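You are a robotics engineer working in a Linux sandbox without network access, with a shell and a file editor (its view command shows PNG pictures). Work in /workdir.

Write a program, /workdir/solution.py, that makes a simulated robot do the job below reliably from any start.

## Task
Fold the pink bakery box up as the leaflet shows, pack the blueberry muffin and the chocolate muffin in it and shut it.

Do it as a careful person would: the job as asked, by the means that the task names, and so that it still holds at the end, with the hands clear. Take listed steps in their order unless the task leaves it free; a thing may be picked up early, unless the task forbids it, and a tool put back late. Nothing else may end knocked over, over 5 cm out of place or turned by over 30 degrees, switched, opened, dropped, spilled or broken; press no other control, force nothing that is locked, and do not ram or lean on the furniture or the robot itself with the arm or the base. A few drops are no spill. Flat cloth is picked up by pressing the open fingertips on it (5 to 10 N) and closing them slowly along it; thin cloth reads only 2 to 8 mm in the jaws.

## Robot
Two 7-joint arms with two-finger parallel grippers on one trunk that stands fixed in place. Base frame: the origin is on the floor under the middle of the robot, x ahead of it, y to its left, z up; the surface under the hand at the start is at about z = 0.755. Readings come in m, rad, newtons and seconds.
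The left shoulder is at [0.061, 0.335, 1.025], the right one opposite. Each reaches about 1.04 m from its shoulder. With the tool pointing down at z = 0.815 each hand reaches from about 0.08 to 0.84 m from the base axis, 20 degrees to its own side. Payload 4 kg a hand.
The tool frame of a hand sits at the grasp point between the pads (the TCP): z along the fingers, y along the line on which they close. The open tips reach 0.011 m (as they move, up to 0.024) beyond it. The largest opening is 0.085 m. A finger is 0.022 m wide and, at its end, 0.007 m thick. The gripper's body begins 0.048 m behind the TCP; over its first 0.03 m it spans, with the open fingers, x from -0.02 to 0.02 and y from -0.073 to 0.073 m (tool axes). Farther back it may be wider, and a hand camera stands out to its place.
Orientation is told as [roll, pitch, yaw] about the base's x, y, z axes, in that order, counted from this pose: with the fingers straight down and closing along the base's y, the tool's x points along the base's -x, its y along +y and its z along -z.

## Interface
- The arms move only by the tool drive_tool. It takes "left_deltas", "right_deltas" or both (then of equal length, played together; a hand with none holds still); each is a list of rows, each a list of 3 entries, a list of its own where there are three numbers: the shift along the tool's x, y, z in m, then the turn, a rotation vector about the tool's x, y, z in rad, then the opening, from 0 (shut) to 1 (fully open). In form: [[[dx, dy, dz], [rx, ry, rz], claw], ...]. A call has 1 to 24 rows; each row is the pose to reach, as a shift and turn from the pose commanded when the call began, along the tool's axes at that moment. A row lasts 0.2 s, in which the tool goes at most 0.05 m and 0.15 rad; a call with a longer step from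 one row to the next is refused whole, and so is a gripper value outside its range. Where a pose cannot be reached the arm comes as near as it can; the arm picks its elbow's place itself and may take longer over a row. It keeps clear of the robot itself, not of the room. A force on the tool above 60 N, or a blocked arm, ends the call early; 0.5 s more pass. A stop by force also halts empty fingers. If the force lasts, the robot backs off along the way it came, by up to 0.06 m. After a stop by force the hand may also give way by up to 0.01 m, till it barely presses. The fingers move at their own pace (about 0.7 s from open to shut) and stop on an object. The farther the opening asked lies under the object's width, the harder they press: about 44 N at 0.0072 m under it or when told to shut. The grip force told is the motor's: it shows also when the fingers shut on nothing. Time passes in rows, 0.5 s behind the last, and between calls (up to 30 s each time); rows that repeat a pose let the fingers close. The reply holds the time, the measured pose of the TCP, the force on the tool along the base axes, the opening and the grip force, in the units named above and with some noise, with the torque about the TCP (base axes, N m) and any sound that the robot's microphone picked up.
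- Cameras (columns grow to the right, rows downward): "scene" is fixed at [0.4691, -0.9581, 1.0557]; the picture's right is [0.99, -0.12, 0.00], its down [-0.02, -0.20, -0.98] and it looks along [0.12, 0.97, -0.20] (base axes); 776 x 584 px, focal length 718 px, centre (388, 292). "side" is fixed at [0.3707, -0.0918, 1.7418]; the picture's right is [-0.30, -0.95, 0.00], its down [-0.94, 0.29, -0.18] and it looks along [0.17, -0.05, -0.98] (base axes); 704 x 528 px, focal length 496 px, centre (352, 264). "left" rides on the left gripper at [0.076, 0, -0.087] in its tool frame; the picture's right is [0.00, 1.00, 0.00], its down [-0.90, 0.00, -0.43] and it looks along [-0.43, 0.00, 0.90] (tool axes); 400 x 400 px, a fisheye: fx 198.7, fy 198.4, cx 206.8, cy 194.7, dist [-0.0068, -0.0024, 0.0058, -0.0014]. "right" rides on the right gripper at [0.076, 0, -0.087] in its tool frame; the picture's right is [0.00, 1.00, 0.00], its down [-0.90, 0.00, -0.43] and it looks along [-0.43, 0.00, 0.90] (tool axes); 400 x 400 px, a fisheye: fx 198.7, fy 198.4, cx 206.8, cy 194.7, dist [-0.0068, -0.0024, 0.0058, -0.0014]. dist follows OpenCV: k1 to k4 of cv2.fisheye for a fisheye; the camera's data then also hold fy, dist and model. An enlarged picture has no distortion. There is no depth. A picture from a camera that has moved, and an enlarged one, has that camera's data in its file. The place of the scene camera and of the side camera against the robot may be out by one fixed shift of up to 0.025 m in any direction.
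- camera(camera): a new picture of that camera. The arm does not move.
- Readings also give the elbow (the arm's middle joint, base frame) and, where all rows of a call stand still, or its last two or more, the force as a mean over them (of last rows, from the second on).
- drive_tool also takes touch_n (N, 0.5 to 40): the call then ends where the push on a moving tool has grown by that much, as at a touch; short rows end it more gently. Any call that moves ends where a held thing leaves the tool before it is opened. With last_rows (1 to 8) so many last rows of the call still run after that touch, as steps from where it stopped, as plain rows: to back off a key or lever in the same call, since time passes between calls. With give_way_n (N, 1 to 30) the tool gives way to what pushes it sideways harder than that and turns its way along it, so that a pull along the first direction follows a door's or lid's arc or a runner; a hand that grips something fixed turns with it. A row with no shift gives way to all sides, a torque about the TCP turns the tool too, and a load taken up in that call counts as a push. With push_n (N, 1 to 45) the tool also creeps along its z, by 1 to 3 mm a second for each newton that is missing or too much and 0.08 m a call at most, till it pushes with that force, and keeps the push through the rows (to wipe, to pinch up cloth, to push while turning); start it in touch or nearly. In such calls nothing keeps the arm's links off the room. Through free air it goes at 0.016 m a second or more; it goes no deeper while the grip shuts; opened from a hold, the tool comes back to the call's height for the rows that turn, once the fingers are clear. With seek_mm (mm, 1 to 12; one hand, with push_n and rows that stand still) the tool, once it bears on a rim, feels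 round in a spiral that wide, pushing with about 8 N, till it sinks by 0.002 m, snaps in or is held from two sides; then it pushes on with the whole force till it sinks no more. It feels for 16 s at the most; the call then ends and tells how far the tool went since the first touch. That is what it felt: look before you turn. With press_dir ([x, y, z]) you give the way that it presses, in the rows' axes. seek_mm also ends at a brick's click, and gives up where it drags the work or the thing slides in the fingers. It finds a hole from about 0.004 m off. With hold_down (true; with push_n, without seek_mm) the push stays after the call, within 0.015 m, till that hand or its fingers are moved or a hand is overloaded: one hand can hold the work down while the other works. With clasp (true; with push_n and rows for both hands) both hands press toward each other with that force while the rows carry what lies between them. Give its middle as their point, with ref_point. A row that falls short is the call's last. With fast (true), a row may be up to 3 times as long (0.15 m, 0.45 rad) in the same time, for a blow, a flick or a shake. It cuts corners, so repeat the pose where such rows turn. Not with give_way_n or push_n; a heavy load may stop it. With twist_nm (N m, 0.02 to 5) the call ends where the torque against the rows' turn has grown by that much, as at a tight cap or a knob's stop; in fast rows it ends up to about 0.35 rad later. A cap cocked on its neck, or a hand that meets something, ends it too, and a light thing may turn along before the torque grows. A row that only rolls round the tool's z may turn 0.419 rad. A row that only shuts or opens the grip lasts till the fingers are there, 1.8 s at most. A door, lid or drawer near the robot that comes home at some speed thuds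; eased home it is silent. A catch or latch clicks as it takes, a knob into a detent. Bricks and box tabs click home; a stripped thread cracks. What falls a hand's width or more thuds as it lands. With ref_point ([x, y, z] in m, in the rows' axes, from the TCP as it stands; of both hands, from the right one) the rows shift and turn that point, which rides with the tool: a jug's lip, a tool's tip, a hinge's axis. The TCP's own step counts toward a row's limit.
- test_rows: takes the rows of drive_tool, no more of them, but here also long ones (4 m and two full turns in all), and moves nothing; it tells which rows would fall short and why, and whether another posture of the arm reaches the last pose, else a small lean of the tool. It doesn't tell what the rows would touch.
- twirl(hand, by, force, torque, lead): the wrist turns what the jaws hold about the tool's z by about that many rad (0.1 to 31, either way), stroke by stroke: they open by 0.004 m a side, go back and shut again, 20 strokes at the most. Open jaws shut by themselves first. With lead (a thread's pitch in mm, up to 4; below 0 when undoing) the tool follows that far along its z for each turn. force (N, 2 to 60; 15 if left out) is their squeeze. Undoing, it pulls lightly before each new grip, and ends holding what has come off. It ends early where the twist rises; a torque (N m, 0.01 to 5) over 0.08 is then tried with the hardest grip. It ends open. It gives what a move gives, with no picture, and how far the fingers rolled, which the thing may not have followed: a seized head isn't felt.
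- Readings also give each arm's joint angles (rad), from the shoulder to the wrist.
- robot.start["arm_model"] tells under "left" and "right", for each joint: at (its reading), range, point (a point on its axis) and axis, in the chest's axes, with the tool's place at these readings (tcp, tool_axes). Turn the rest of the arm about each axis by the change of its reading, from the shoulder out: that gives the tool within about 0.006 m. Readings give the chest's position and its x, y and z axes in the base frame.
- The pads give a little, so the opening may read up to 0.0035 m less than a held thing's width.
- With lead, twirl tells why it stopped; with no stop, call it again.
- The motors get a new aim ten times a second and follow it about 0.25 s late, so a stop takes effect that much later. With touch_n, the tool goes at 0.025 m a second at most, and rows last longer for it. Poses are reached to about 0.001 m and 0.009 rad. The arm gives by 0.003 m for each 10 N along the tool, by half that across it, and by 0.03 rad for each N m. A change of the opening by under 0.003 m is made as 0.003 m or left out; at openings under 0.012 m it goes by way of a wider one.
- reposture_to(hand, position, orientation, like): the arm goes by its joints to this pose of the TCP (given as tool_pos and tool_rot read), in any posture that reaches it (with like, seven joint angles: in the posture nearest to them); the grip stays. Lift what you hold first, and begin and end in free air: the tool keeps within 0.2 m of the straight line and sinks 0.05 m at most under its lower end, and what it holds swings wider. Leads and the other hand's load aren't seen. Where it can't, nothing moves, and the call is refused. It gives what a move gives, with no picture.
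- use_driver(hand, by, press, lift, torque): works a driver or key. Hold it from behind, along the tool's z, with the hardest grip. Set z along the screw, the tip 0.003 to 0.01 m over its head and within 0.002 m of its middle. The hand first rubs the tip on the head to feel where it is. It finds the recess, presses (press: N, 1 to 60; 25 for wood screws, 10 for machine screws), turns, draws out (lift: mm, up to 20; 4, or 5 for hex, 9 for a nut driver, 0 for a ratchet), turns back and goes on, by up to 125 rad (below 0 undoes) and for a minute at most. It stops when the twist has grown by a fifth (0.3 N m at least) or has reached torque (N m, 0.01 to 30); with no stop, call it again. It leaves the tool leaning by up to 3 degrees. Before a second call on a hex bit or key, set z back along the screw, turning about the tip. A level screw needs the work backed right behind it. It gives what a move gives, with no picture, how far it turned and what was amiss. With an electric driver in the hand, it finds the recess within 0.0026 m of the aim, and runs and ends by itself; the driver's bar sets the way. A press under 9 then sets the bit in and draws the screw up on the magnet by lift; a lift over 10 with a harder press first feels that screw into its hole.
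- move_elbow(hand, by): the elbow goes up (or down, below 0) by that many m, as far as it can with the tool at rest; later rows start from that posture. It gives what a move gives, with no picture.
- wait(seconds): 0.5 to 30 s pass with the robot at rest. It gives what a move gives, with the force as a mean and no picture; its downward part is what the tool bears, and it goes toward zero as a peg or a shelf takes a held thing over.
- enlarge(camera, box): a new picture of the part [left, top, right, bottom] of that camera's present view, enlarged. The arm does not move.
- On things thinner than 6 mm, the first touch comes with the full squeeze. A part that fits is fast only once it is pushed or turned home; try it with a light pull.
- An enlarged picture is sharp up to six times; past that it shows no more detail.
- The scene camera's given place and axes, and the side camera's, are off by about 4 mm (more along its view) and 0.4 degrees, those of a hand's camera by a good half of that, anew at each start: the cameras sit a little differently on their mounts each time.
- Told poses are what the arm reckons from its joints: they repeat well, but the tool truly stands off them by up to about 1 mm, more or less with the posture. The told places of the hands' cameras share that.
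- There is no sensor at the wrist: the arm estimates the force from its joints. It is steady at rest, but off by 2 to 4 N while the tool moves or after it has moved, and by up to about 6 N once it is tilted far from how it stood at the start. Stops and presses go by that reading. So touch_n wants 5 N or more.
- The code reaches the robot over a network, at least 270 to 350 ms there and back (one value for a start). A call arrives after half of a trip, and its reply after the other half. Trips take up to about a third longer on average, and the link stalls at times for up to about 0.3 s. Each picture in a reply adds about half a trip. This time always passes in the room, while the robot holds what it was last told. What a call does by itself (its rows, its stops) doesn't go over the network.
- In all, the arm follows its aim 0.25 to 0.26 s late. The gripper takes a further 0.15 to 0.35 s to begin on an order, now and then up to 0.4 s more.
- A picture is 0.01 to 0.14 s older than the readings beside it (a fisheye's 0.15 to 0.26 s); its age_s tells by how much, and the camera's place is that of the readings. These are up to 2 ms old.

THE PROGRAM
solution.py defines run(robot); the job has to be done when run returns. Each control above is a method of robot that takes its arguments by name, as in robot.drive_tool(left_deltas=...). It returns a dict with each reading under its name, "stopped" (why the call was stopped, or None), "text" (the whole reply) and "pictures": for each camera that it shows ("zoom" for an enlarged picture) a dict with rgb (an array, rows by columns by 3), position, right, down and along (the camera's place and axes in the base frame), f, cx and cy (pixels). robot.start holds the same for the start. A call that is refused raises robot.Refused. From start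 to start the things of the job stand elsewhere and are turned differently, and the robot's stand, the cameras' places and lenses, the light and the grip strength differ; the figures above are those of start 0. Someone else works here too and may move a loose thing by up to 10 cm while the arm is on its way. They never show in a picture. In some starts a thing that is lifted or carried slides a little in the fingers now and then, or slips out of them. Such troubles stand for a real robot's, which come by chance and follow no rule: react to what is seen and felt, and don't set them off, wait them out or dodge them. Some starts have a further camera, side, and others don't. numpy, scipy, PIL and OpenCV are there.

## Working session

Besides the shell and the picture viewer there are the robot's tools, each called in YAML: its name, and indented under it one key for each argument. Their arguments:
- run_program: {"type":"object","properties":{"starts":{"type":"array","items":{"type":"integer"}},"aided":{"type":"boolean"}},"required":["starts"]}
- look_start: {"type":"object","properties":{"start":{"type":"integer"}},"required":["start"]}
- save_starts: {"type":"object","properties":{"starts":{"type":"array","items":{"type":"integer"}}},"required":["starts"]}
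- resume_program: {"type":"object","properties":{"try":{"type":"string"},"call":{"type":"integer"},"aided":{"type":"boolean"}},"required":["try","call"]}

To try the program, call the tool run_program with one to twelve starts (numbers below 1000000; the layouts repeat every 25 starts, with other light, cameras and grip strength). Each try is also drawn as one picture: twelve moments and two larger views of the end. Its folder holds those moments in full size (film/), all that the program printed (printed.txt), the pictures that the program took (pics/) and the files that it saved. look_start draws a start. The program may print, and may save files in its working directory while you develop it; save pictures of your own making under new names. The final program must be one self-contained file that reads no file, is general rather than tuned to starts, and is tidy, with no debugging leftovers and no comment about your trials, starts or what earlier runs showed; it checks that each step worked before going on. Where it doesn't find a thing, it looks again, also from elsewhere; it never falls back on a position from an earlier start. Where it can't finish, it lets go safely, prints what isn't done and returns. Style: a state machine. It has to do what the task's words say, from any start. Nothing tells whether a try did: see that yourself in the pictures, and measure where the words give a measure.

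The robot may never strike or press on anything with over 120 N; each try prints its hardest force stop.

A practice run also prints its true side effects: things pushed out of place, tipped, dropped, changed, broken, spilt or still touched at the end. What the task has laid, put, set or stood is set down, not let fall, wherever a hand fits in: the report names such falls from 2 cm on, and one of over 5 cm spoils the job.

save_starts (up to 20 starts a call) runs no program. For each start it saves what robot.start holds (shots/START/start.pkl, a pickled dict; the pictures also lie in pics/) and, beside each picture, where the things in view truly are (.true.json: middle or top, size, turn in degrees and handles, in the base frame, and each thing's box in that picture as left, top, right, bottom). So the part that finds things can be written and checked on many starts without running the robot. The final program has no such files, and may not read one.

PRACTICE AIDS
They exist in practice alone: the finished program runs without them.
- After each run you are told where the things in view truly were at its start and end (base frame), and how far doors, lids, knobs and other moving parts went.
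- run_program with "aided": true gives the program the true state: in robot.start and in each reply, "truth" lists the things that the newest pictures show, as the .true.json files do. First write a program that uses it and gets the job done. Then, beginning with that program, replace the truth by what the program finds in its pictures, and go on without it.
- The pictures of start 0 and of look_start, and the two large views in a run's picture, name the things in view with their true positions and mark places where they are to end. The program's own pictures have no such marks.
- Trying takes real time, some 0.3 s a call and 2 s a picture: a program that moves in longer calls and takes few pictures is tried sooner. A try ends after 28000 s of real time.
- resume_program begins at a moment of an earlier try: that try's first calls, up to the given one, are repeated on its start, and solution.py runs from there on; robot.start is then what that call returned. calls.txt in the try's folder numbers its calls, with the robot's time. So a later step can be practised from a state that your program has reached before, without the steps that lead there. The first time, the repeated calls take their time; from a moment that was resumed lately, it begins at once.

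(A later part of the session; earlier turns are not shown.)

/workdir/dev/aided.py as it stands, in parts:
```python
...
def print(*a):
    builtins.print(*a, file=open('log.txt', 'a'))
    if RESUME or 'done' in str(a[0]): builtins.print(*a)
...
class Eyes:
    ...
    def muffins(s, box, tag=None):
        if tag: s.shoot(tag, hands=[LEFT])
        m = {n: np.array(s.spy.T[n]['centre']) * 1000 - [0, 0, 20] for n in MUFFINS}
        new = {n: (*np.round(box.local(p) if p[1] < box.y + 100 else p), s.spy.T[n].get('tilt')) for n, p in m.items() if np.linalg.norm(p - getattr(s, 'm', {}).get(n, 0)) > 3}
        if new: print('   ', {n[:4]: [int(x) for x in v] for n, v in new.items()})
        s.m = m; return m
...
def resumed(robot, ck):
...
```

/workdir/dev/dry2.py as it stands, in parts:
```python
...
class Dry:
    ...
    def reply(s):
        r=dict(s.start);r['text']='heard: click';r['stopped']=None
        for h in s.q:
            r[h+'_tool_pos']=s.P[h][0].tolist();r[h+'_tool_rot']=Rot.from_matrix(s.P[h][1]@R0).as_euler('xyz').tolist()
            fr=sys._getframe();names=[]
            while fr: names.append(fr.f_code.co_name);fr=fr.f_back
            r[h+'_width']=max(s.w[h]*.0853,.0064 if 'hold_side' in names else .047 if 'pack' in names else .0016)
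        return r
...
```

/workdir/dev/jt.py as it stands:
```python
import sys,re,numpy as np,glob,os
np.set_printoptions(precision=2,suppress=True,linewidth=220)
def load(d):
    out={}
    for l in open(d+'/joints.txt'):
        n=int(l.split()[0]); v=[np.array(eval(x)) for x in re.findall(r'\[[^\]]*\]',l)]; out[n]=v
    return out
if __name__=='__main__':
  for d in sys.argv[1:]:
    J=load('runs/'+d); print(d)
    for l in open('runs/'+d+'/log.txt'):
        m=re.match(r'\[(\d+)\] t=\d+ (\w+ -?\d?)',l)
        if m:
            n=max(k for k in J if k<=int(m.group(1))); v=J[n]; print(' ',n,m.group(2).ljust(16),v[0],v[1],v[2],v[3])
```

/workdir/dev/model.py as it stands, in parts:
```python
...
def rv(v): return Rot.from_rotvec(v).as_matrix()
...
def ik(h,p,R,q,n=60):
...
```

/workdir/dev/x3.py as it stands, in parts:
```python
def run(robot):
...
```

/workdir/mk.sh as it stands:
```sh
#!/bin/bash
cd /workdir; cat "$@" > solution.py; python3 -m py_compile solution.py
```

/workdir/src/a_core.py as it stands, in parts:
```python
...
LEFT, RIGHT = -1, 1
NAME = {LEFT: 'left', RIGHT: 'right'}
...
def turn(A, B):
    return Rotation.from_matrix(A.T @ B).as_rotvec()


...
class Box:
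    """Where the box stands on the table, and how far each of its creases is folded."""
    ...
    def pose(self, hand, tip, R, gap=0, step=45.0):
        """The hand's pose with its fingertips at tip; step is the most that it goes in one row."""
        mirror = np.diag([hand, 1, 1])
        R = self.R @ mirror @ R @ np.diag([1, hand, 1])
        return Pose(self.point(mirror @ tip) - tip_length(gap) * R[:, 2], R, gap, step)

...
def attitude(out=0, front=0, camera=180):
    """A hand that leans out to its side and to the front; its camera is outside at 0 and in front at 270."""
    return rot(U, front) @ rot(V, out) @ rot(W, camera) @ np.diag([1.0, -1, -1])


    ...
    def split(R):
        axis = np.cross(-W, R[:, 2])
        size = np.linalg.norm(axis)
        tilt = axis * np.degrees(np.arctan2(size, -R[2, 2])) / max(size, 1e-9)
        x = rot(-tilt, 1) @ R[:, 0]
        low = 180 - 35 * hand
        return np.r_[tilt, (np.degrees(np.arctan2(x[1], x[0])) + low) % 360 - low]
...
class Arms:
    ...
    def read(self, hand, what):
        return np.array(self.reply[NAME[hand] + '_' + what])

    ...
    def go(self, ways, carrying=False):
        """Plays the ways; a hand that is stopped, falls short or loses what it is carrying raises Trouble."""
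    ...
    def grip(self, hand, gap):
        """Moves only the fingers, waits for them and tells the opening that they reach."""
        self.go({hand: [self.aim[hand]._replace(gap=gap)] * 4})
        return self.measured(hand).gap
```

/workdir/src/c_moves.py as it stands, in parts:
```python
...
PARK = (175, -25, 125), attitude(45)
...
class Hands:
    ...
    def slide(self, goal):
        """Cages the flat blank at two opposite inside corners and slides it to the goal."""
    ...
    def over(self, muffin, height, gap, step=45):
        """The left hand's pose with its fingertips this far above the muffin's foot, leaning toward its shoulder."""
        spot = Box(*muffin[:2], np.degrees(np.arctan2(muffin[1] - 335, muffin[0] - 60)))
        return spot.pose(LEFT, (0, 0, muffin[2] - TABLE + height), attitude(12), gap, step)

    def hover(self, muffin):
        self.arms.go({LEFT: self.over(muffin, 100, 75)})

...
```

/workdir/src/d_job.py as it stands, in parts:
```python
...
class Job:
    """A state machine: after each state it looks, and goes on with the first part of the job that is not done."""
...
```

```bash
cd /workdir && python3 - <<'EOF'
import sys; sys.path.insert(0,'dev')
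from jt import *
for d,a,b in (('043_start10',86,98),('043_start22',92,108),('043_start13',86,103),('043_start18',12,27),('043_start22',18,38),('043_start13',12,32)):
    J=load('runs/'+d); print(d)
    for n in J:
        if a<=n<=b: print(n,J[n][0],J[n][2],'  ',J[n][1])
EOF
cat dev/dry2.py; sed -n 1,60p dev/model.py
```

```text
043_start10
86 [ 0.03  0.55 -0.38  2.13 -1.25  0.57  2.35] [0.28 0.33 1.39]    [-1.36  1.01 -1.19  1.86  0.18  1.06  1.75]
90 [-0.1   0.72 -0.35  2.16 -1.33  0.56  2.66] [0.34 0.36 1.34]    [-0.92  0.89 -1.    2.23  0.26  0.41  1.44]
91 [-0.11  0.86 -0.38  2.15 -1.48  0.5   2.88] [0.37 0.37 1.3 ]    [-1.12  1.09 -1.1   2.17  0.25  0.54  1.59]
92 [-0.01  0.87 -0.42  2.12 -1.61  0.44  2.9 ] [0.38 0.34 1.3 ]    [-1.12  1.09 -1.1   2.17  0.25  0.54  1.58]
93 [-0.01  0.87 -0.42  2.12 -1.61  0.44  2.9 ] [0.38 0.34 1.3 ]    [-0.91  0.9  -0.99  2.23  0.27  0.4   1.44]
94 [ 0.18  0.83 -0.48  1.99 -1.57  0.34  2.62] [0.36 0.28 1.31]    [-0.91  0.9  -0.99  2.23  0.27  0.41  1.44]
96 [ 1.17  1.38  1.52  2.17 -1.93  2.05  3.06] [ 0.23 -0.05  1.1 ]    [-0.91  0.9  -0.99  2.23  0.27  0.41  1.44]
97 [ 1.17  1.38  1.52  2.17 -1.93  2.05  3.06] [ 0.23 -0.05  1.1 ]    [-0.91  0.89 -0.99  2.24  0.27  0.4   1.43]
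98 [ 1.16  1.36  1.54  2.17 -1.9   2.05  3.06] [ 0.23 -0.05  1.1 ]    [-0.96  0.88 -1.03  2.23  0.26  0.45  1.44]
043_start22
92 [ 0.07  0.54 -0.31  2.13 -1.25  0.62  2.37] [0.27 0.32 1.39]    [-1.41  1.03 -1.23  1.9   0.22  1.04  1.7 ]
96 [-0.07  0.71 -0.29  2.15 -1.31  0.61  2.66] [0.33 0.35 1.34]    [-0.93  0.89 -1.02  2.27  0.3   0.38  1.38]
97 [-0.06  0.84 -0.3   2.15 -1.46  0.56  2.87] [0.37 0.36 1.31]    [-1.14  1.1  -1.12  2.21  0.3   0.51  1.53]
98 [ 0.04  0.86 -0.35  2.12 -1.57  0.5   2.87] [0.38 0.33 1.3 ]    [-1.14  1.1  -1.12  2.21  0.3   0.51  1.53]
99 [ 0.03  0.86 -0.35  2.12 -1.58  0.5   2.87] [0.38 0.33 1.3 ]    [-0.92  0.89 -1.01  2.27  0.31  0.37  1.37]
100 [ 0.23  0.81 -0.41  2.   -1.56  0.4   2.61] [0.35 0.27 1.32]    [-0.92  0.89 -1.01  2.27  0.31  0.37  1.37]
102 [-0.01  0.88 -0.84  2.05  0.21 -0.08  2.55] [0.38 0.34 1.3 ]    [-0.92  0.89 -1.    2.27  0.31  0.37  1.37]
103 [0.98 0.79 0.02 1.49 0.14 0.78 2.09] [0.23 0.08 1.32]    [-0.92  0.89 -1.01  2.27  0.31  0.37  1.37]
104 [0.98 0.79 0.02 1.49 0.14 0.78 2.09] [0.23 0.08 1.32]    [-0.92  0.89 -1.    2.27  0.31  0.37  1.37]
105 [ 0.36  0.45 -0.35  1.95 -0.35  0.47  2.46] [0.23 0.27 1.4 ]    [-0.92  0.89 -1.    2.27  0.31  0.37  1.37]
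106 [ 0.36  0.45 -0.35  1.95 -0.35  0.47  2.46] [0.23 0.27 1.4 ]    [-0.92  0.89 -1.    2.27  0.31  0.37  1.37]
107 [ 0.36  0.45 -0.35  1.95 -0.35  0.47  2.46] [0.23 0.27 1.4 ]    [-1.1   0.83 -1.17  2.22  0.25  0.58  1.41]
108 [-0.11  0.59 -0.57  2.13 -1.14  0.47  2.28] [0.29 0.36 1.38]    [-1.41  1.03 -1.24  1.91  0.24  1.04  1.69]
043_start13
86 [-0.18  1.12 -1.32  1.82  0.9   0.48  0.37] [0.43 0.41 1.21]    [-1.61  1.19 -1.36  1.73  0.4   1.29  1.64]
90 [-0.29  1.25 -1.25  1.86  0.96  0.44  0.5 ] [0.44 0.45 1.16]    [-1.31  1.04 -1.19  2.2   0.58  0.64  1.27]
91 [-0.26  1.3  -1.15  1.86  1.02  0.35  0.5 ] [0.45 0.44 1.14]    [-1.47  1.25 -1.26  2.1   0.51  0.8   1.45]
92 [-0.13  1.28 -1.11  1.81  1.04  0.3   0.4 ] [0.46 0.39 1.15]    [-1.47  1.25 -1.26  2.1   0.51  0.8   1.45]
93 [-0.13  1.28 -1.11  1.81  1.04  0.3   0.4 ] [0.46 0.39 1.15]    [-1.31  1.04 -1.18  2.2   0.58  0.62  1.27]
94 [ 0.1   1.22 -1.11  1.65  0.97  0.34  0.31] [0.45 0.3  1.18]    [-1.32  1.04 -1.18  2.2   0.58  0.63  1.27]
96 [ 0.07  1.26 -1.28  1.72  1.5   0.48  1.48] [0.46 0.31 1.16]    [-1.31  1.04 -1.18  2.2   0.58  0.63  1.27]
97 [ 0.71  1.25 -1.09  0.96  1.18  1.39  1.69] [0.37 0.08 1.16]    [-1.31  1.04 -1.18  2.2   0.58  0.63  1.27]
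98 [ 0.68  1.23 -1.1   1.01  1.17  1.36  1.68] [0.37 0.09 1.17]    [-1.31  1.04 -1.18  2.2   0.58  0.63  1.27]
99 [ 0.68  1.23 -1.1   1.01  1.17  1.36  1.68] [0.37 0.09 1.17]    [-1.31  1.04 -1.18  2.2   0.58  0.63  1.27]
100 [ 0.1   1.04 -1.34  1.61  1.05  0.91  1.33] [0.42 0.3  1.25]    [-1.31  1.04 -1.18  2.2   0.58  0.63  1.27]
101 [ 0.11  1.04 -1.34  1.6   1.05  0.91  1.33] [0.42 0.3  1.24]    [-1.31  1.04 -1.18  2.2   0.58  0.63  1.27]
102 [ 0.11  1.04 -1.34  1.6   1.05  0.91  1.33] [0.42 0.3  1.24]    [-1.44  0.99 -1.32  2.13  0.48  0.83  1.34]
103 [-0.17  1.07 -1.26  1.83  0.78  0.43  0.47] [0.42 0.4  1.23]    [-1.61  1.19 -1.36  1.73  0.4   1.29  1.64]
043_start18
12 [-0.38  0.79 -1.05  2.15 -0.26  0.17  1.43] [0.33 0.45 1.33]    [-1.32  0.89 -1.02  1.87  0.01  1.05  1.95]
16 [ 1.13  0.61 -0.31  2.02 -1.81 -0.52  0.69] [0.17 0.12 1.37]    [-0.52  0.85 -0.68  1.94  0.13  0.47  1.44]
17 [ 0.8   0.6  -0.41  1.81 -2.11 -0.53  1.29] [0.23 0.16 1.37]    [-0.52  0.85 -0.68  1.94  0.13  0.47  1.44]
19 [ 1.03  0.39 -0.33  2.12 -2.04 -0.5   0.97] [0.15 0.2  1.41]    [-0.52  0.85 -0.69  1.94  0.13  0.47  1.45]
20 [ 1.03  0.4  -0.33  2.12 -2.04 -0.5   0.97] [0.15 0.2  1.41]    [-0.86  0.65 -0.86  1.85  0.06  0.85  1.6 ]
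21 [-0.41  1.68 -1.98  2.1  -1.62 -1.2   3.06] [0.44 0.51 0.98]    [-1.32  0.84 -0.98  1.93 -0.05  0.99  1.99]
25 [-0.31  1.8  -2.14  2.13 -1.52 -1.42  3.06] [0.45 0.47 0.93]    [-1.25  0.81 -0.89  1.9  -0.13  1.02  1.78]
26 [-0.3   1.81 -2.19  2.13 -1.53 -1.46  3.07] [0.45 0.47 0.93]    [-1.28  0.79 -0.9   1.84 -0.13  1.1   1.78]
27 [-0.28  1.88 -2.25  2.1  -1.52 -1.52  3.05] [0.44 0.46 0.9 ]    [-0.92  1.94 -2.54  1.49  1.38  2.05  3.06]
043_start22
18 [-0.38  0.78 -1.06  2.17 -0.28  0.16  1.43] [0.33 0.45 1.33]    [-1.32  0.9  -1.02  1.88  0.02  1.06  1.95]
22 [ 1.22  0.63 -0.25  1.94 -1.94 -0.57  0.72] [0.15 0.1  1.37]    [-0.53  0.87 -0.7   1.9   0.16  0.54  1.49]
23 [ 0.89  0.61 -0.34  1.78 -2.15 -0.57  1.23] [0.21 0.15 1.37]    [-0.53  0.87 -0.7   1.9   0.16  0.54  1.49]
25 [ 1.15  0.42 -0.27  2.06 -2.1  -0.56  0.92] [0.14 0.18 1.41]    [-0.53  0.87 -0.7   1.9   0.16  0.54  1.49]
26 [ 1.15  0.42 -0.27  2.06 -2.1  -0.56  0.93] [0.14 0.18 1.41]    [-0.84  0.68 -0.87  1.8   0.09  0.92  1.64]
27 [-0.09  0.56 -0.57  2.19 -1.31  0.44  2.38] [0.28 0.36 1.38]    [-1.28  0.88 -0.98  1.85 -0.01  1.07  1.99]
31 [ 1.64  0.81  0.44  2.21 -0.74 -0.61  2.66] [0.04 0.02 1.31]    [-0.52  0.86 -0.09  1.41 -0.65  1.3  -0.74]
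32 [ 1.56  0.98  0.37  2.16 -0.65 -0.73  2.52] [ 0.07 -0.02  1.26]    [-0.47  0.92 -0.13  1.37 -0.71  1.15 -0.67]
33 [ 1.56  0.98  0.37  2.16 -0.65 -0.73  2.52] [ 0.07 -0.02  1.26]    [-0.65  0.67 -0.51  1.76 -0.53  1.06  0.48]
34 [ 1.56  0.98  0.37  2.16 -0.65 -0.73  2.52] [ 0.07 -0.02  1.26]    [-0.63  0.78 -0.5   2.06 -0.52  0.62  0.73]
36 [ 1.56  0.98  0.38  2.16 -0.65 -0.73  2.52] [ 0.07 -0.02  1.26]    [-0.75  0.89 -0.42  1.48 -0.39  1.23  0.66]
37 [ 1.67  0.73  0.46  2.23 -0.79 -0.57  2.74] [0.04 0.05 1.34]    [-0.76  0.88 -0.42  1.46 -0.39  1.25  0.65]
38 [-0.4   0.82 -1.11  2.16  0.08  0.14  1.07] [0.34 0.46 1.32]    [-1.24  0.87 -0.94  1.83 -0.04  1.09  2.02]
043_start13
12 [-0.02  0.79 -0.94  1.99 -0.13  0.12  1.11] [0.36 0.34 1.32]    [-1.32  0.88 -0.77  1.62 -0.06  1.31  2.21]
16 [ 1.66  0.77  0.41  1.64  0.15  0.41 -1.42] [0.04 0.04 1.33]    [-0.74  0.84 -0.61  1.88  0.03  0.62  1.78]
17 [ 1.29  0.75  0.19  1.44  0.24  0.55 -1.24] [0.15 0.06 1.33]    [-0.74  0.84 -0.61  1.87  0.03  0.63  1.78]
19 [ 1.6   0.57  0.37  1.77  0.28  0.45 -1.44] [0.06 0.1  1.38]    [-0.74  0.84 -0.61  1.88  0.03  0.62  1.78]
20 [ 1.6   0.57  0.37  1.77  0.28  0.45 -1.44] [0.06 0.1  1.38]    [-0.99  0.67 -0.7   1.72 -0.01  1.02  1.9 ]
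21 [-0.13  0.96 -1.15  1.92  0.77  0.27  0.35] [0.4  0.38 1.27]    [-1.34  0.85 -0.75  1.67 -0.09  1.28  2.21]
25 [ 0.96  0.94 -0.57  1.88  2.12  1.04  0.37] [0.26 0.06 1.28]    [-0.65  0.92  0.07  1.25 -0.69  1.49 -0.64]
26 [ 0.97  1.08 -0.52  1.83  2.24  1.07  0.27] [0.27 0.03 1.22]    [-0.6   0.97  0.03  1.22 -0.76  1.34 -0.59]
27 [ 0.97  1.08 -0.52  1.83  2.24  1.07  0.27] [0.27 0.03 1.22]    [-0.76  0.68 -0.31  1.66 -0.54  1.25  0.62]
28 [ 0.97  1.08 -0.52  1.83  2.25  1.07  0.27] [0.27 0.03 1.22]    [-0.77  0.76 -0.31  1.98 -0.53  0.81  0.9 ]
30 [ 0.97  1.08 -0.52  1.83  2.25  1.07  0.27] [0.27 0.03 1.22]    [-0.86  0.93 -0.25  1.3  -0.43  1.42  0.78]
31 [ 0.97  0.88 -0.57  1.9   2.06  1.01  0.4 ] [0.25 0.07 1.3 ]    [-0.86  0.93 -0.25  1.28 -0.43  1.45  0.77]
32 [-0.17  1.08 -1.3   1.9   1.06  0.4   0.13] [0.42 0.4  1.23]    [-1.29  0.84 -0.68  1.65 -0.13  1.28  2.25]
import sys,json,glob,pickle;sys.path.insert(0,'/workdir/dev')
import numpy as np, model as M
from dry import truth,R0,Rot
for f in ('a_core','c_moves','d_job'): exec(open(f'/workdir/src/{f}.py').read())
np.set_printoptions(precision=0,suppress=True,linewidth=200)
EDGE={}
try: EDGE=pickle.load(open('/workdir/dev/edges.pkl','rb'))
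except Exception:
    exec(open('/workdir/src/b_eyes.py').read())
    for s in range(25):
        d=pickle.load(open(f'/workdir/shots/{s}/start.pkl','rb'));A=Arms(type('R',(),dict(start=d)))
        views=[View(d['pictures'][NAME[h]],h,A.aim[h]) for h in NAME];b,=refine([find_blank(views)],[views]);EDGE[s]=find_table_edge(views,b)
    pickle.dump(EDGE,open('/workdir/dev/edges.pkl','wb'))
class Dry:
    class Refused(Exception): pass
    def __init__(s,n,deep):
        s.start=pickle.load(open(f'/workdir/shots/{n}/start.pkl','rb'));s.T={t['name']:t for t in truth(n)};s.n0=n;s.deep=deep
        s.q={h:np.array(s.start[h+'_joint angles']) for h in('left','right')}
        s.P={h:(np.array(s.start[h+'_tool_pos']),Rot.from_euler('xyz',s.start[h+'_tool_rot']).as_matrix()@R0) for h in s.q}
        s.w={h:1. for h in s.q};s.t=0;s.n=0;s.log={};s.muf={k:np.array(s.T[k]['centre'])*1000-[0,0,20] for k in MUFFINS};s.fake=None
    def reply(s):
        r=dict(s.start);r['text']='heard: click';r['stopped']=None
        for h in s.q:
            r[h+'_tool_pos']=s.P[h][0].tolist();r[h+'_tool_rot']=Rot.from_matrix(s.P[h][1]@R0).as_euler('xyz').tolist()
            fr=sys._getframe();names=[]
            while fr: names.append(fr.f_code.co_name);fr=fr.f_back
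            r[h+'_width']=max(s.w[h]*.0853,.0064 if 'hold_side' in names else .047 if 'pack' in names else .0016)
        return r
    def note(s,k,v,info=''):
        if k not in s.log or v<s.log[k][0]: s.log[k]=(v,info)
    def reposture_to(s,hand,position,orientation,like):
        s.P[hand]=(np.array(position),Rot.from_euler('xyz',orientation).as_matrix()@R0);s.q[hand],e=M.ik(hand,*s.P[hand],like);s.t+=4;return s.reply()
    def wait(s,seconds): s.t+=seconds+.4;return s.reply()
    def drive_tool(s,left_deltas=None,right_deltas=None,**k):
        D={h:d for h,d in(('left',left_deltas),('right',right_deltas)) if d};P0=dict(s.P);s.n+=1
        N=len(next(iter(D.values())))
        for i in range(N):
            for h,d in D.items():
                p,R=P0[h];a,b,c=d[i];last=s.P[h];s.P[h]=(p+R@a,R@M.rv(b));s.w[h]=c
                assert np.linalg.norm(last[0]-s.P[h][0])<.05 and np.linalg.norm(turn(last[1],s.P[h][1]))<.15
                wr=s.P[h][0]*1000-s.P[h][1][:,2]*WR;dist=np.linalg.norm(wr-[60,335 if h=='left' else -335,1025])
                s.note('far '+h,730-dist,(s.state,i));s.note('near '+h,dist-245,(s.state,i))
                if s.deep:
                    s.q[h],e=M.ik(h,*s.P[h],s.q[h]);s.note('ik '+h,-e*1000,(s.state,s.n,i))
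                if h=='left' and s.state[0]!='pack':
                    G=M.place(M.gripper(s.w[h]*85),s.P[h][0]*1000,s.P[h][1])
                    pts=np.array([m+[0,0,20] for m in s.muf.values() if m[2]>760])
                    if len(pts) and np.linalg.norm(pts-s.P[h][0]*1000,axis=1).min()<260: s.note('muffin',min(M.sdf(B,pts).min() for B in G.values())-27,(s.state,s.n,i))
            if s.deep and np.linalg.norm(s.P['left'][0]-s.P['right'][0])<0.25:
                g=M.apart(*[M.place(M.gripper(s.w[h]*85),s.P[h][0]*1000,s.P[h][1]) for h in s.q]);s.note('gap '+s.state[0],g[0],(s.n,i,g[1:]))
        s.t+=0.2*N+0.9
        return s.reply()
t,Q,ax,pp=M.fk('left',M.AM['left']['at']);WR=1000*(t-pp[5])@Q[:,2]
class Eyes:
    def __init__(s,arms): s.r=arms.robot
    def find_blank(s):
        t=s.r.T['pink bakery box'];return Box(t['centre'][0]*1000,t['centre'][1]*1000,t['yaw']),EDGE[s.r.n0]
    def track(s,box,expected,state):
        for k in MUFFINS:
            if k in expected: s.r.muf[k]=box.point((0,0,1))
        return Box(box.x,box.y,box.yaw,{**box.folds,**{k:v for k,v in expected.items() if k in PANELS}})
    def muffins(s,*a): return dict(s.r.muf)
class J(Job):
    def next_state(s):
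        s.arms.robot.state=Job.next_state(s);return s.arms.robot.state
import io,contextlib
if __name__=='__main__':
  for n in (map(int,sys.argv[1:]) if sys.argv[1:] else range(25)):
    d=Dry(n,len(sys.argv)>1);d.state=('survey',);j=J(d)
    with contextlib.redirect_stdout(io.StringIO()): j.run()
    print(n,'goal',round(j.goal.x),round(j.goal.y),'calls',d.n,'t',round(d.t),d.state,{k:(round(v[0]),v[1]) for k,v in d.log.items() if v[0]<(-1 if k[:2]=='ik' else 30)})
"""Offline geometry: blank, gripper, arm."""
import numpy as np, pickle, cv2
from scipy.spatial.transform import Rotation as Rot
def rv(v): return Rot.from_rotvec(v).as_matrix()
def mir(P): return [(-u,v) for u,v in P][::-1]
def arcpts(c,r,a0,a1,n): return [(c[0]+r*np.cos(a),c[1]+r*np.sin(a)) for a in np.radians(np.linspace(a0,a1,n))]
EAR=[(73.5,45.7),(108.5,45.7),(112.7,50),(112.7,88),(88,103.2),(73.5,104.2)]
WING=[(67.6,107.5),(76,108.7),(85,111.7),(94,116.7),(103,123.7),(112,132.7),(121.5,143.5),(121.5,166.5),(67.6,185.5)]
tk=[(63.5,190)]+arcpts((43.5,226),20,0,90,6)
PANELS={ # name: parent, pivot, axis, outline
'base':(None,None,None,[(-75.8,-43.5),(75.8,-43.5),(75.8,43.5),(-75.8,43.5)]),
'fw':('base',(0,-43.5),(-1,0),[(-73.5,-43.5),(-73.5,-105)]+arcpts((0,-105),10.5,180,0,7)+[(73.5,-105),(73.5,-43.5)]),
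'bw':('base',(0,43.5),(1,0),[(-73.5,43.5),(73.5,43.5),(73.5,105.4),(-73.5,105.4)]),
'l':('bw',(0,105.4),(1,0),[(-67.6,105.4),(67.6,105.4),(67.6,190),(-67.6,190)]),
'tf':('l',(0,190),(1,0),tk+mir(tk))}
for s,k in((1,'r'),(-1,'l')):
    m=(lambda P:P) if s>0 else mir
    PANELS[k+'fe']=('fw',(73.5*s,0),(0,-s),m([(u,-v) for u,v in EAR]))
    PANELS[k+'be']=('bw',(73.5*s,0),(0,-s),m(EAR))
    PANELS[k+'lw']=('l',(67.6*s,0),(0,-s),m(WING))
    PANELS[k+'ow']=('base',(75.8*s,0),(0,-s),m([(75.8,-44.5),(137.7,-44.5),(137.7,44.5),(75.8,44.5)]))
    PANELS[k+'wt']=(k+'ow',(137.7*s,0),(0,-s),m([(137.7,-41.5),(142.6,-41.3),(142.6,41.3),(137.7,41.5)]))
    PANELS[k+'iw']=(k+'wt',(142.6*s,0),(0,-s),m([(142.6,-41.3),(203.2,-38.4),(203.2,38.4),(142.6,41.3)]))
def fold(A):
    T={}
    for n,(par,pv,ax,_) in PANELS.items():
        if par is None: T[n]=(np.eye(3),np.array([0,0,0.8]));continue
        R=rv(np.radians(A.get(n,0))*np.array([*ax,0.]));p=np.array([*pv,0.]);Q,t=T[par]
        T[n]=(Q@R,Q@(p-R@p)+t)
    return T
def pt(A,n,u,v,w=0): Q,t=fold(A)[n];return Q@np.array([u,v,w])+t
_S={}
def samples(n,step=2.5):
    if n not in _S:
        P=np.array(PANELS[n][3],'f4');lo,hi=P.min(0),P.max(0)
        G=[(u,v) for u in np.arange(lo[0],hi[0],step) for v in np.arange(lo[1],hi[1],step) if cv2.pointPolygonTest(P,(float(u),float(v)),False)>0]
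        for a,b in zip(P,np.roll(P,-1,0)):
            G+=[a+(b-a)*f for f in np.linspace(0,1,int(np.linalg.norm(b-a)/1.5)+2)]
        _S[n]=np.c_[np.array(G),np.zeros(len(G))]
    return _S[n]
def tipz(w): return 10.4+np.sqrt(57.5**2-(w/2-5.7)**2)-44
def bar(a,b,hx,th):
    a=np.array([0,*a],float);b=np.array([0,*b],float);d=b-a;L=np.linalg.norm(d);d/=L
    return ((a+b)/2,np.column_stack([[1,0,0],np.cross(d,[1,0,0]),d]),np.array([hx,th,L/2+th*.8]))
def bx(x,y,z): return (np.array([sum(x),sum(y),sum(z)])/2,np.eye(3),np.abs([x[1]-x[0],y[1]-y[0],z[1]-z[0]])/2)
def gripper(width):
    w=width/2;t=tipz(width);G={}
    a=np.arctan2(37,44)-np.arctan2(w-5.7,t-10.4+44)
    dr=(30.6+31.7*np.cos(a-0.117),-84+31.7*np.sin(a-0.117))
    for s,k in((1,'+'),(-1,'-')):
        G['pad'+k]=bx((-11,11),(s*w,s*(w+7)),(t-37.5,t))
        G['fol'+k]=bx((-7.5,7.5),(s*(w+5),s*(w+13.5)),(t-45,t-6))
        G['hull'+k]=bar((s*(w+9.5),t-11),(s*(w+26),t-45),7.5,4)
        G['fol2'+k]=bar((s*(w+7.5),t-44.5),(s*(w+26),t-50),13.5,6.5)
        G['spr'+k]=bar((s*13.2,-78),(s*(w+7.5),t-44.5),18,6)
        G['cpl'+k]=bar((s*dr[0],dr[1]),(s*(w+26),t-50),14,6)
        G['drv'+k]=bar((s*30.6,-84),(s*dr[0],dr[1]),6,8)
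        G['palm'+k]=bar((s*30,-80),(s*9,-57),15,11)
    G['palm']=bx((-15,15),(-20,20),(-96,-48))
    for i,an in enumerate((0,30,60)):
```

```bash
cd /workdir && sed -n 95,130p dev/model.py; cat > dev/dj.py <<'EOF'
import sys; sys.argv=sys.argv[:1]+sys.argv[1:]
exec(open('/workdir/dev/dry2.py').read().split("if __name__")[0])
np.set_printoptions(precision=2,suppress=True,linewidth=200)
class D2(Dry):
    def drive_tool(s,**k):
        D={h:k.get(h+'_deltas') for h in('left','right') if k.get(h+'_deltas')};P0=dict(s.P)
        for i in range(len(next(iter(D.values())))):
            for h,d in D.items():
                p,R=P0[h];a,b,c=d[i];s.P[h]=(p+R@a,R@M.rv(b));s.w[h]=c;s.q[h],e=M.ik(h,*s.P[h],s.q[h])
        s.last=True
        return s.reply()
class J2(Job):
    def next_state(s):
        r=s.arms.robot;print(str(r.state).ljust(30),r.q['left'],r.q['right'],file=sys.stderr);r.state=Job.next_state(s);return r.state
for n in map(int,sys.argv[1:]):
    d=D2(n,False);d.state=('survey',)
    with contextlib.redirect_stdout(io.StringIO()): J2(d).run()
EOF
time python3 dev/dj.py 22 13
```

```text
    r=np.array([-np.sin(a),np.cos(a),0]);u=np.cross(f,r);W,H=size
    im=np.full((H,W,3),245,'u1');zb=np.full((H,W),-1e9);Y,X=np.mgrid[:H,:W]
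    def poly(P,col):
        P=P-centre;q=np.c_[W/2+scale*P@r,H/2-scale*P@u];d=P@f
        M=np.zeros((H,W),'u1');cv2.fillPoly(M,[np.round(q*16).astype('i4')],1,shift=4);cv2.polylines(M,[np.round(q*16).astype('i4')],True,2,shift=4)
        co=np.linalg.lstsq(np.c_[q,np.ones(len(q))],d,rcond=1e-3)[0];m=M>0
        D=np.clip(co[0]*X[m]+co[1]*Y[m]+co[2],d.min(),d.max())+(M[m]==2)*.6;k=D>zb[m]
        yy,xx=Y[m][k],X[m][k];zb[yy,xx]=D[k];im[yy,xx]=np.where((M[yy,xx]==2)[:,None],20,col)
    T=fold(A)
    for n in PANELS:
        P=np.c_[np.array(PANELS[n][3]),np.zeros(len(PANELS[n][3]))]@T[n][0].T+T[n][1]
        nz=T[n][0][:,2]@f;poly(P,np.array([200,170,250] if nz>0 else [150,110,220])*(0.75+.25*abs(nz)))
    for G,col in zip(list(hands)+list(extra),([230,170,110],[110,200,130],[90,160,210],[90,160,210])):
        for B in G.values():
            C=corners(B)
            for ax in range(3):
                for s in(-1,1):
                    nz=s*B[1][:,ax]@f
                    if nz>0: i=np.where(CORN[:,ax]==s)[0][[0,1,3,2]];poly(C[i],np.array(col)*(.6+.4*nz))
    return im
AM=pickle.load(open('/workdir/shots/0/start.pkl','rb'))['arm_model']
def fk(h,q):
    m=AM[h];R=np.eye(3);t=np.zeros(3);ax=[];pp=[]
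    for i in range(7):
        a=np.array(m['axis'][i]);p=np.array(m['point'][i]);ax.append(R@a);pp.append(R@p+t)
        Q=rv(a/np.linalg.norm(a)*(q[i]-m['at'][i]));t=t+R@(p-Q@p);R=R@Q
    up=np.array([0,0,1.0248])
    return R@m['tcp']+t+up,R@np.array(m['tool_axes']).T,np.array(ax),np.array(pp)+up
def ik(h,p,R,q,n=60):
    q=np.array(q,float);lim=np.array(AM[h]['range'])
    for i in range(n):
        t,Q,ax,pp=fk(h,q);e=np.r_[p-t,0.3*Rot.from_matrix(R@Q.T).as_rotvec()]
        if np.linalg.norm(e)<2e-4: break
        J=np.vstack([np.cross(ax,t-pp).T,0.3*ax.T]);dq=J.T@np.linalg.solve(J@J.T+1e-4*np.eye(6),e)
        q=np.clip(q+dq*min(1,0.3/np.abs(dq).max()),lim[:,0],lim[:,1])
    return q,np.linalg.norm(e)('survey',)                    [-0.36  0.49 -0.66  1.78 -0.41  0.86  1.6 ] [-1.    0.66 -0.83  1.59 -0.13  1.24  1.88]
('place',)                     [-0.38  0.78 -1.05  2.16 -0.33  0.17  1.49] [-1.25  0.82 -0.88  1.88 -0.11  1.06  2.09]
('lift_lid',)                  [-0.5   1.18 -1.51  2.16 -1.81 -0.52  3.05] [-1.22  0.79 -0.82  1.88 -0.16  1.07  2.14]
('fold_back',)                 [-0.37  0.77 -1.03  2.16 -0.41  0.18  1.57] [-1.19  0.77 -0.77  1.88 -0.2   1.07  2.18]
('fold_front',)                [-0.5   1.18 -1.51  2.16 -1.81 -0.52  3.05] [-1.19  0.76 -0.76  1.88 -0.2   1.08  2.19]
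('fold_ears', -1)              [-0.32  0.71 -0.92  2.16 -0.82  0.24  1.96] [-1.19  0.76 -0.76  1.88 -0.2   1.08  2.19]
('fold_ears', 1)               [-0.31  0.7  -0.91  2.16 -0.84  0.24  1.98] [-1.18  0.76 -0.76  1.88 -0.21  1.08  2.2 ]
('fold_side', 1)               [-0.22  0.63 -0.76  2.17 -1.08  0.34  2.21] [-1.27  0.84 -0.92  1.88 -0.08  1.06  2.06]
('latch', 1)                   [-0.22  0.63 -0.76  2.17 -1.08  0.34  2.21] [-1.26  0.83 -0.91  1.88 -0.09  1.06  2.06]
('fold_side', -1)              [ 0.38  0.49  0.07  2.19 -1.42  0.78  2.47] [-1.27  0.83 -0.91  1.88 -0.08  1.06  2.06]
('latch', -1)                  [ 0.35  0.49  0.03  2.19 -1.41  0.76  2.47] [-1.27  0.83 -0.91  1.88 -0.08  1.06  2.06]
('lean_back',)                 [ 0.28  0.49 -0.07  2.18 -1.4   0.71  2.45] [-1.26  0.83 -0.91  1.88 -0.09  1.06  2.06]
('pack', 'blueberry muffin')   [-0.07  0.56 -0.54  2.17 -1.25  0.47  2.35] [-1.26  0.83 -0.91  1.88 -0.09  1.06  2.06]
('pack', 'chocolate muffin')   [-0.28  0.67 -0.86  2.16 -0.96  0.28  2.09] [-1.26  0.83 -0.91  1.88 -0.09  1.06  2.06]
('fold_far_flaps',)            [ 0.18  0.5  -0.2   2.18 -1.37  0.65  2.44] [-1.26  0.83 -0.9   1.88 -0.09  1.06  2.07]
('fold_near_wing',)            [ 0.11  0.51 -0.29  2.18 -1.34  0.6   2.42] [-1.26  0.83 -0.9   1.88 -0.1   1.06  2.07]
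('shut',)                      [-0.24  0.65 -0.79  2.17 -1.05  0.32  2.18] [-1.25  0.82 -0.88  1.88 -0.11  1.06  2.08]
('survey',)                    [-0.12  0.44 -0.7   1.87 -0.43  0.67  1.39] [-1.21  0.68 -0.79  1.54 -0.08  1.39  2.07]
('place',)                     [-0.02  0.8  -0.94  1.99 -0.2   0.11  1.19] [-1.35  0.9  -0.83  1.63 -0.01  1.31  2.16]
('lift_lid',)                  [ 0.06  0.72 -0.78  2.   -0.95  0.19  1.9 ] [-1.34  0.89 -0.8   1.63 -0.03  1.31  2.18]
('fold_back',)                 [ 0.01  0.76 -0.88  2.   -0.59  0.13  1.57] [-1.31  0.87 -0.74  1.63 -0.07  1.31  2.23]
('fold_front',)                [ 0.55  0.56 -0.06  2.02 -1.48  0.6   2.28] [-1.31  0.87 -0.74  1.63 -0.08  1.31  2.23]
('fold_ears', -1)              [ 0.51  0.57 -0.12  2.01 -1.46  0.57  2.28] [-1.3   0.86 -0.73  1.63 -0.08  1.31  2.24]
('fold_ears', 1)               [ 0.45  0.57 -0.2   2.01 -1.44  0.53  2.27] [-1.3   0.86 -0.73  1.63 -0.09  1.31  2.24]
('fold_side', 1)               [ 0.41  0.58 -0.25  2.01 -1.42  0.5   2.26] [-1.51  1.19 -1.33  1.62  0.39  1.38  1.73]
('latch', 1)                   [ 0.41  0.58 -0.25  2.01 -1.42  0.5   2.26] [-1.51  1.19 -1.32  1.62  0.38  1.38  1.74]
('fold_side', -1)              [ 1.43  1.33  1.71  2.05 -1.97  2.01  2.05] [-1.51  1.19 -1.32  1.62  0.39  1.38  1.73]
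('latch', -1)                  [ 1.43  1.33  1.71  2.05 -1.97  2.01  2.05] [-1.51  1.19 -1.32  1.62  0.39  1.38  1.73]
('lean_back',)                 [ 1.43  1.33  1.71  2.05 -1.97  2.02  2.05] [-1.51  1.18 -1.31  1.62  0.38  1.38  1.74]
('pack', 'blueberry muffin')   [ 1.43  1.31  1.69  2.05 -1.96  1.99  2.06] [-1.51  1.18 -1.31  1.62  0.38  1.38  1.74]
('pack', 'chocolate muffin')   [ 1.43  1.28  1.66  2.05 -1.94  1.96  2.08] [-1.51  1.18 -1.31  1.62  0.38  1.38  1.74]
('fold_far_flaps',)            [ 1.43  1.13  1.51  2.05 -1.85  1.77  2.15] [-1.51  1.18 -1.31  1.62  0.37  1.37  1.75]
('fold_near_wing',)            [ 1.43  1.13  1.5   2.05 -1.85  1.76  2.16] [-1.5   1.17 -1.3   1.62  0.37  1.37  1.76]
('shut',)                      [ 1.43  1.13  1.51  2.05 -1.85  1.76  2.15] [-1.51  1.17 -1.3   1.62  0.37  1.37  1.75]

real	0m6.167s
user	0m6.075s
sys	0m0.089s
```

```bash
cd /workdir && cat > dev/sw2.py <<'EOF'
import sys
exec(open('/workdir/dev/dry2.py').read().split("if __name__")[0])
np.set_printoptions(precision=2,suppress=True,linewidth=200)
LIM=np.array(M.AM['left']['range'])[:,1]
class Rec(Dry):
    def drive_tool(s,**k):
        D={h:k.get(h+'_deltas') for h in('left','right') if k.get(h+'_deltas')};P0=dict(s.P)
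        for i in range(len(next(iter(D.values())))):
            for h,d in D.items():
                p,R=P0[h];a,b,c=d[i];s.P[h]=(p+R@a,R@M.rv(b));s.w[h]=c
                L=s.path.setdefault(s.state,{}).setdefault(h,[P0[h]])
                if np.linalg.norm(L[-1][0]-s.P[h][0])>.012 or np.linalg.norm(turn(L[-1][1],s.P[h][1]))>.05: L.append(s.P[h])
        return s.reply()
def paths(n,goal):
    d=Rec(n,False);d.path={};d.state=('survey',)
    class JJ(J):
        def survey(s): Job.survey(s); s.goal=Box(*goal)
        def place(s): s.hands.slide(s.goal)
    with contextlib.redirect_stdout(io.StringIO()): JJ(d).run()
    return d.path
def swivel(h,q):
    t,Q,ax,pp=M.fk(h,q);a=pp[5]-pp[1];a/=np.linalg.norm(a);e=pp[3]-pp[1];up=W-a*a[2];up/=np.linalg.norm(up);out=np.cross(up,a)*(1 if h=='left' else -1)
    return np.degrees(np.arctan2(e@out,e@up))
def at_swivel(h,P,psi):
    q,e=M.ik(h,*P,[-0.18,1.12,-1.32,1.82,0.9,0.48,0.37] if h=='left' else [-1.3,.85,-.9,1.8,0,1.1,2.])
    for i in range(80):
        err=psi-swivel(h,q)
        if abs(err)<1: break
        t,Q,ax,pp=M.fk(h,q);Jm=np.vstack([np.cross(ax,t-pp).T,0.3*ax.T]);n=np.linalg.svd(Jm)[2][-1]
        g=(swivel(h,q+1e-3*n)-swivel(h,q))/1e-3;q,e=M.ik(h,*P,q+n*np.clip(err/g,-.15,.15))
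    return q
def play(h,L,q):
    m=9;worst=0;sw=[]
    for P in L:
        q,e=M.ik(h,*P,q,25);mm=LIM-np.abs(q);mm[3]=9;m=min(m,mm.min());worst=max(worst,e)
    return m,worst,q
if __name__=='__main__':
  h=sys.argv[1];goal=list(map(float,sys.argv[2:5]));PS=(-20,0,20,35,50,65,80)
  Pa=paths(22,goal);park=Pa[('fold_back',)][h][0];Q0={p:at_swivel(h,park,p) for p in PS}
  print(h,goal)
  for p in PS: print(p,Q0[p],round(swivel(h,Q0[p])))
  for st,D in Pa.items():
    if h in D and st[0] not in('survey','place'):
        print(str(st).ljust(32),'  '.join('%5.2f%s%4d'%((r:=play(h,D[h],Q0[p]))[0],'!' if r[1]>.002 else ' ',swivel(h,r[2])) for p in PS))
EOF
(python3 dev/sw2.py left 412 -190 -90 > /tmp/a.txt & python3 dev/sw2.py left 412 -280 -93 > /tmp/b.txt; wait; cat /tmp/a.txt /tmp/b.txt); (python3 dev/sw2.py left 555 -200 -90 > /tmp/a.txt & python3 dev/sw2.py right 412 -190 -93 > /tmp/b.txt; wait; cat /tmp/a.txt /tmp/b.txt)
```

```text
left [412.0, -190.0, -90.0]
-20 [ 0.82  0.57  0.68  2.19 -1.49  1.1   2.51] -20
0 [ 0.33  0.5   0.02  2.17 -1.39  0.76  2.45] 0
20 [-0.13  0.59 -0.61  2.15 -1.17  0.44  2.29] 20
35 [-0.34  0.74 -0.96  2.15 -0.63  0.23  1.8 ] 35
50 [-0.45  0.91 -1.22  2.14  0.64  0.22  0.57] 50
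65 [-0.5   1.1  -1.42  2.14  1.18  0.42  0.06] 65
80 [-0.5   1.29 -1.6   2.14  1.38  0.66 -0.1 ] 80
('lift_lid',)                     0.55   -8   0.00!  76   0.00!  76   0.00!  76   1.02   44   1.10   55   0.37   83
('fold_back',)                    0.00! -75   0.00! -75   0.00! -75   0.00   38   0.84   52   0.71   18   0.60   74
('fold_front',)                   0.55   -9   0.00!  76   0.00!  76   0.00!  76   1.13   45   1.10   56   0.37   81
('fold_ears', -1)                 0.55  -19   0.60    1   0.77   31   0.00   78   0.86   50   0.77   68   0.45   78
('fold_ears', 1)                  0.26  -19   0.58    1   0.77   21   1.00   34   0.88   50   0.73   65   0.65   79
('fold_side', 1)                  0.52  -18   0.30    5   0.66   10   1.12   32   1.28   50   0.94    9   0.86   75
('latch', 1)                      0.55  -19   0.60    0   0.77   19   1.26   35   1.29   50   1.10   65   0.91   80
('fold_side', -1)                 0.00! -75   0.00! -75   0.00! -75   0.32   11   0.97   43   0.83   46   0.68   59
('latch', -1)                     0.27  -19   0.57    1   0.77   20   1.03   34   0.93   50   0.75   65   0.66   79
('lean_back',)                    0.43  -18   0.54    2   0.76   20   1.18   34   0.90   50   0.69   64   0.58   78
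('pack', 'blueberry muffin')      0.55  -14   0.60   12   0.77   33   1.02   38   0.91   51   0.78   63   0.69   76
('pack', 'chocolate muffin')      0.55  -16   0.60    8   0.77   30   1.11   37   1.00   50   0.84   64   0.74   78
('fold_far_flaps',)               0.15  -21   0.08   -2   0.00!   9   0.00   24   0.49   48   0.33   67   0.27   70
('fold_near_wing',)               0.43  -18   0.54    2   0.76   20   1.18   34   0.90   50   0.69   64   0.58   78
('shut',)                         0.55  -17   0.60    9   0.77   34   1.04   39   0.95   52   0.81   65   0.72   78
left [412.0, -280.0, -93.0]
-20 [ 0.95  0.63  0.62  2.   -1.53  1.04  2.32] -20
0 [ 0.53  0.57  0.02  1.99 -1.38  0.71  2.28] 0
20 [ 0.13  0.66 -0.56  1.97 -1.09  0.4   2.08] 20
35 [-0.07  0.79 -0.9   1.97 -0.44  0.23  1.51] 35
50 [-0.19  0.96 -1.17  1.96  0.73  0.26  0.42] 51
65 [-0.24  1.13 -1.38  1.96  1.2   0.46  0.02] 65
80 [-0.25  1.31 -1.57  1.96  1.41  0.69 -0.11] 80
('lift_lid',)                     0.73  -13   0.76   -3   0.77   -2   0.81    6   1.24   46   0.61   64   0.59   81
('fold_back',)                    0.00! -80   0.00! -80   0.00   32   0.31   35   0.96   52   0.78   60   0.74   76
('fold_front',)                   0.73  -13   0.76   -3   0.77   -1   0.82    7   1.24   46   0.60   64   0.60   80
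('fold_ears', -1)                 0.73  -19   0.78    1   0.79   30   0.01   77   0.84   50   0.74   68   0.51   77
('fold_ears', 1)                  0.44  -19   0.66    1   0.84   20   0.96   34   0.74   51   0.64   66   0.59   79
('fold_side', 1)                  0.73  -17   0.59    5   0.87   13   1.19   33   1.20   50   1.03   61   0.83   77
('latch', 1)                      0.73  -20   0.78    0   0.97   19   1.41   34   1.24   50   1.07   65   0.89   80
('fold_side', -1)                 0.00! -82   0.00! -82   0.00    2   0.61   27   0.72   45   0.66   49   0.58   59
('latch', -1)                     0.40  -19   0.66    1   0.86   20   1.07   34   0.79   51   0.67   66   0.60   79
('lean_back',)                    0.64  -18   0.75    2   0.97   20   1.10   34   0.77   50   0.62   65   0.53   79
('pack', 'blueberry muffin')      0.65  -13   0.74   11   0.77   29   0.78   37   0.69   51   0.62   63   0.56   76
('pack', 'chocolate muffin')      0.73  -15   0.78    8   0.92   27   0.93   36   0.82   51   0.71   64   0.63   78
('fold_far_flaps',)               0.30  -19   0.21    0   0.08   15   0.62   28   0.45   49   0.34   65   0.29   71
('fold_near_wing',)               0.64  -18   0.75    2   0.97   20   1.10   34   0.77   50   0.62   65   0.53   79
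('shut',)                         0.67  -17   0.78    6   0.83   28   0.85   37   0.76   52   0.67   66   0.61   79
left [555.0, -200.0, -90.0]
-20 [ 0.59  0.75  0.54  1.71 -1.35  1.17  2.24] -20
0 [ 0.25  0.7   0.01  1.7  -1.1   0.89  2.12] 0
20 [-0.06  0.77 -0.49  1.68 -0.73  0.65  1.87] 20
35 [-0.24  0.88 -0.83  1.67 -0.28  0.54  1.51] 36
50 [-0.35  1.02 -1.09  1.67  0.24  0.53  1.08] 51
65 [-0.4   1.17 -1.32  1.67  0.67  0.62  0.73] 65
80 [-0.42  1.33 -1.53  1.67  1.    0.78  0.49] 80
('lift_lid',)                     0.81  -15   0.90   -3   0.98    5   1.20   20   1.18   43   1.03   61   0.70   78
('fold_back',)                    0.00! -79   0.00!  22   0.00   22   0.51   37   0.99   54   0.99   68   0.55   76
('fold_front',)                   0.81  -14   0.91   -2   1.00    6   1.23   22   1.18   44   1.03   61   0.70   78
('fold_ears', -1)                 0.74  -20   0.93    0   1.02   20   0.94   34   0.88   50   0.77   65   0.64   81
('fold_ears', 1)                  0.34  -19   0.53    1   0.72   20   0.83   36   0.74   51   0.64   66   0.56   80
('fold_side', 1)                  0.81  -18   0.90    1   1.16   18   1.14   34   1.06   50   0.96   64   0.82   79
('latch', 1)                      0.81  -20   0.93    0   1.18   19   1.32   35   1.18   50   1.03   65   0.86   80
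('fold_side', -1)                 0.00!  12   0.00   12   0.00   12   0.45   30   0.73   49   0.61   65   0.53   79
('latch', -1)                     0.27  -19   0.51    0   0.73   20   0.92   36   0.84   51   0.71   65   0.61   80
('lean_back',)                    0.47  -19   0.79    0   1.05   20   1.12   35   0.96   50   0.78   65   0.64   80
('pack', 'chocolate muffin')      0.53  -15   0.59    6   0.61   24   0.61   37   0.60   50   0.56   63   0.52   77
('pack', 'blueberry muffin')      0.67  -13   0.76    7   0.80   25   0.80   38   0.76   51   0.70   63   0.62   76
('fold_far_flaps',)               0.47  -20   0.51    0   0.64   16   0.70   32   0.56   48   0.43   63   0.33   78
('fold_near_wing',)               0.47  -19   0.79    0   1.05   20   1.12   35   0.96   50   0.78   65   0.64   80
('shut',)                         0.53  -18   0.61    3   0.64   23   0.65   38   0.63   52   0.59   66   0.53   80
right [412.0, -190.0, -93.0]
-20 [-0.3   0.64  0.61  1.98 -0.82  1.45  2.92] -20
0 [-0.72  0.58  0.01  1.97 -0.63  1.23  2.66] 0
20 [-1.11  0.66 -0.55  1.95 -0.38  1.07  2.36] 20
35 [-1.3   0.79 -0.89  1.95 -0.14  1.    2.09] 35
50 [-1.42  0.95 -1.15  1.94  0.12  1.    1.8 ] 50
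65 [-1.47  1.13 -1.37  1.94  0.37  1.05  1.52] 65
80 [-1.49  1.31 -1.57  1.94  0.58  1.16  1.28] 80
('lift_lid',)                     0.14  -20   0.39   -1   0.67   16   0.93   31   1.04   46   0.99   62   0.88   77
('fold_back',)                    0.07  -26   0.35   -2   0.63   17   0.72   32   0.78   48   0.84   63   0.88   79
('fold_front',)                   0.13  -20   0.39    0   0.69   19   0.95   34   1.01   49   0.99   65   0.88   80
('fold_ears', -1)                 0.00!   2   0.00    2   0.35   20   0.65   35   0.91   49   0.99   63   0.84   79
('fold_ears', 1)                  0.14  -20   0.39    0   0.69   19   0.94   34   1.01   49   0.96   65   0.85   80
('fold_side', 1)                  0.00!  30   0.00   30   0.00   30   0.00   30   0.12   43   0.31   66   0.42   84
('latch', 1)                      0.00!   7   0.00    7   0.27   19   0.60   34   0.88   49   0.99   64   0.84   79
('fold_side', -1)                 0.00! -18   0.22    0   0.68   20   0.97   35   1.04   50   0.99   65   0.88   80
('latch', -1)                     0.14  -20   0.39    0   0.70   20   0.97   35   1.04   50   0.99   65   0.88   80
('lean_back',)                    0.00!  21   0.00   21   0.00   21   0.32   34   0.62   49   0.86   64   0.82   79
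('pack', 'blueberry muffin')      0.14  -20   0.39    0   0.70   20   0.97   35   1.04   50   0.99   65   0.88   80
('pack', 'chocolate muffin')      0.14  -20   0.39    0   0.70   20   0.97   35   1.04   50   0.99   65   0.88   80
('fold_far_flaps',)               0.00  -19   0.19    0   0.50   19   0.59   34   0.54   49   0.40   64   0.25   79
('fold_near_wing',)               0.01  -21   0.22    0   0.54   19   0.76   34   0.72   49   0.58   64   0.44   79
('shut',)                         0.13  -20   0.39    0   0.69   19   0.90   34   0.97   49   0.99   65   0.88   80
```

```bash
cd /workdir && cat > dev/x3.py <<'EOF'
def run(robot):
    j, report = resumed(robot, ('043_start23', 128)); H = j.hands; A = j.arms
    m = j.muffins['blueberry muffin']; print(m)
    H.hover(m); A.go({LEFT: [H.over(m, 60, 75), H.over(m, 18, 75, 25)]})
    for g in (57, 54, 51, 48, 45, 42, 39):
        w = A.grip(LEFT, g); print(g, round(w, 1), A.read(LEFT, 'grasp_force'), A.read(LEFT, 'contact_force'))
    A.grip(LEFT, 70); H.hover(m)
EOF
./mk.sh src/a_core.py src/b_eyes.py src/c_moves.py src/d_job.py dev/aided.py dev/x3.py; cat > /tmp/q.py <<'EOF'
exec(open('/workdir/dev/sw2.py').read().split("if __name__")[0])
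for h,p in (('left',(540,120,1010)),('right',(540,-300,1010))):
    print(h,at_swivel(h,(np.array(p)/1000,attitude()),55))
for g in ((412,-190,-90),(412,-280,-93),(555,-200,-90)):
  for hand in NAME:
    P=Box(*g).pose(hand,*PARK); print(g,hand,at_swivel(NAME[hand],(P.p/1000,P.R),58))
EOF
python3 /tmp/q.py
```

```text
Traceback (most recent call last):
  File "/tmp/q.py", line 1, in <module>
    exec(open('/workdir/dev/sw2.py').read().split("if __name__")[0])
    ~~~~^^^^^^^^^^^^^^^^^^^^^^^^^^^^^^^^^^^^^^^^^^^^^^^^^^^^^^^^^^^^
  File "<string>", line 2
    exec(open('/workdir/dev/dry2.py').read().split("
                                                   ^
SyntaxError: unterminated string literal (detected at line 2)
```

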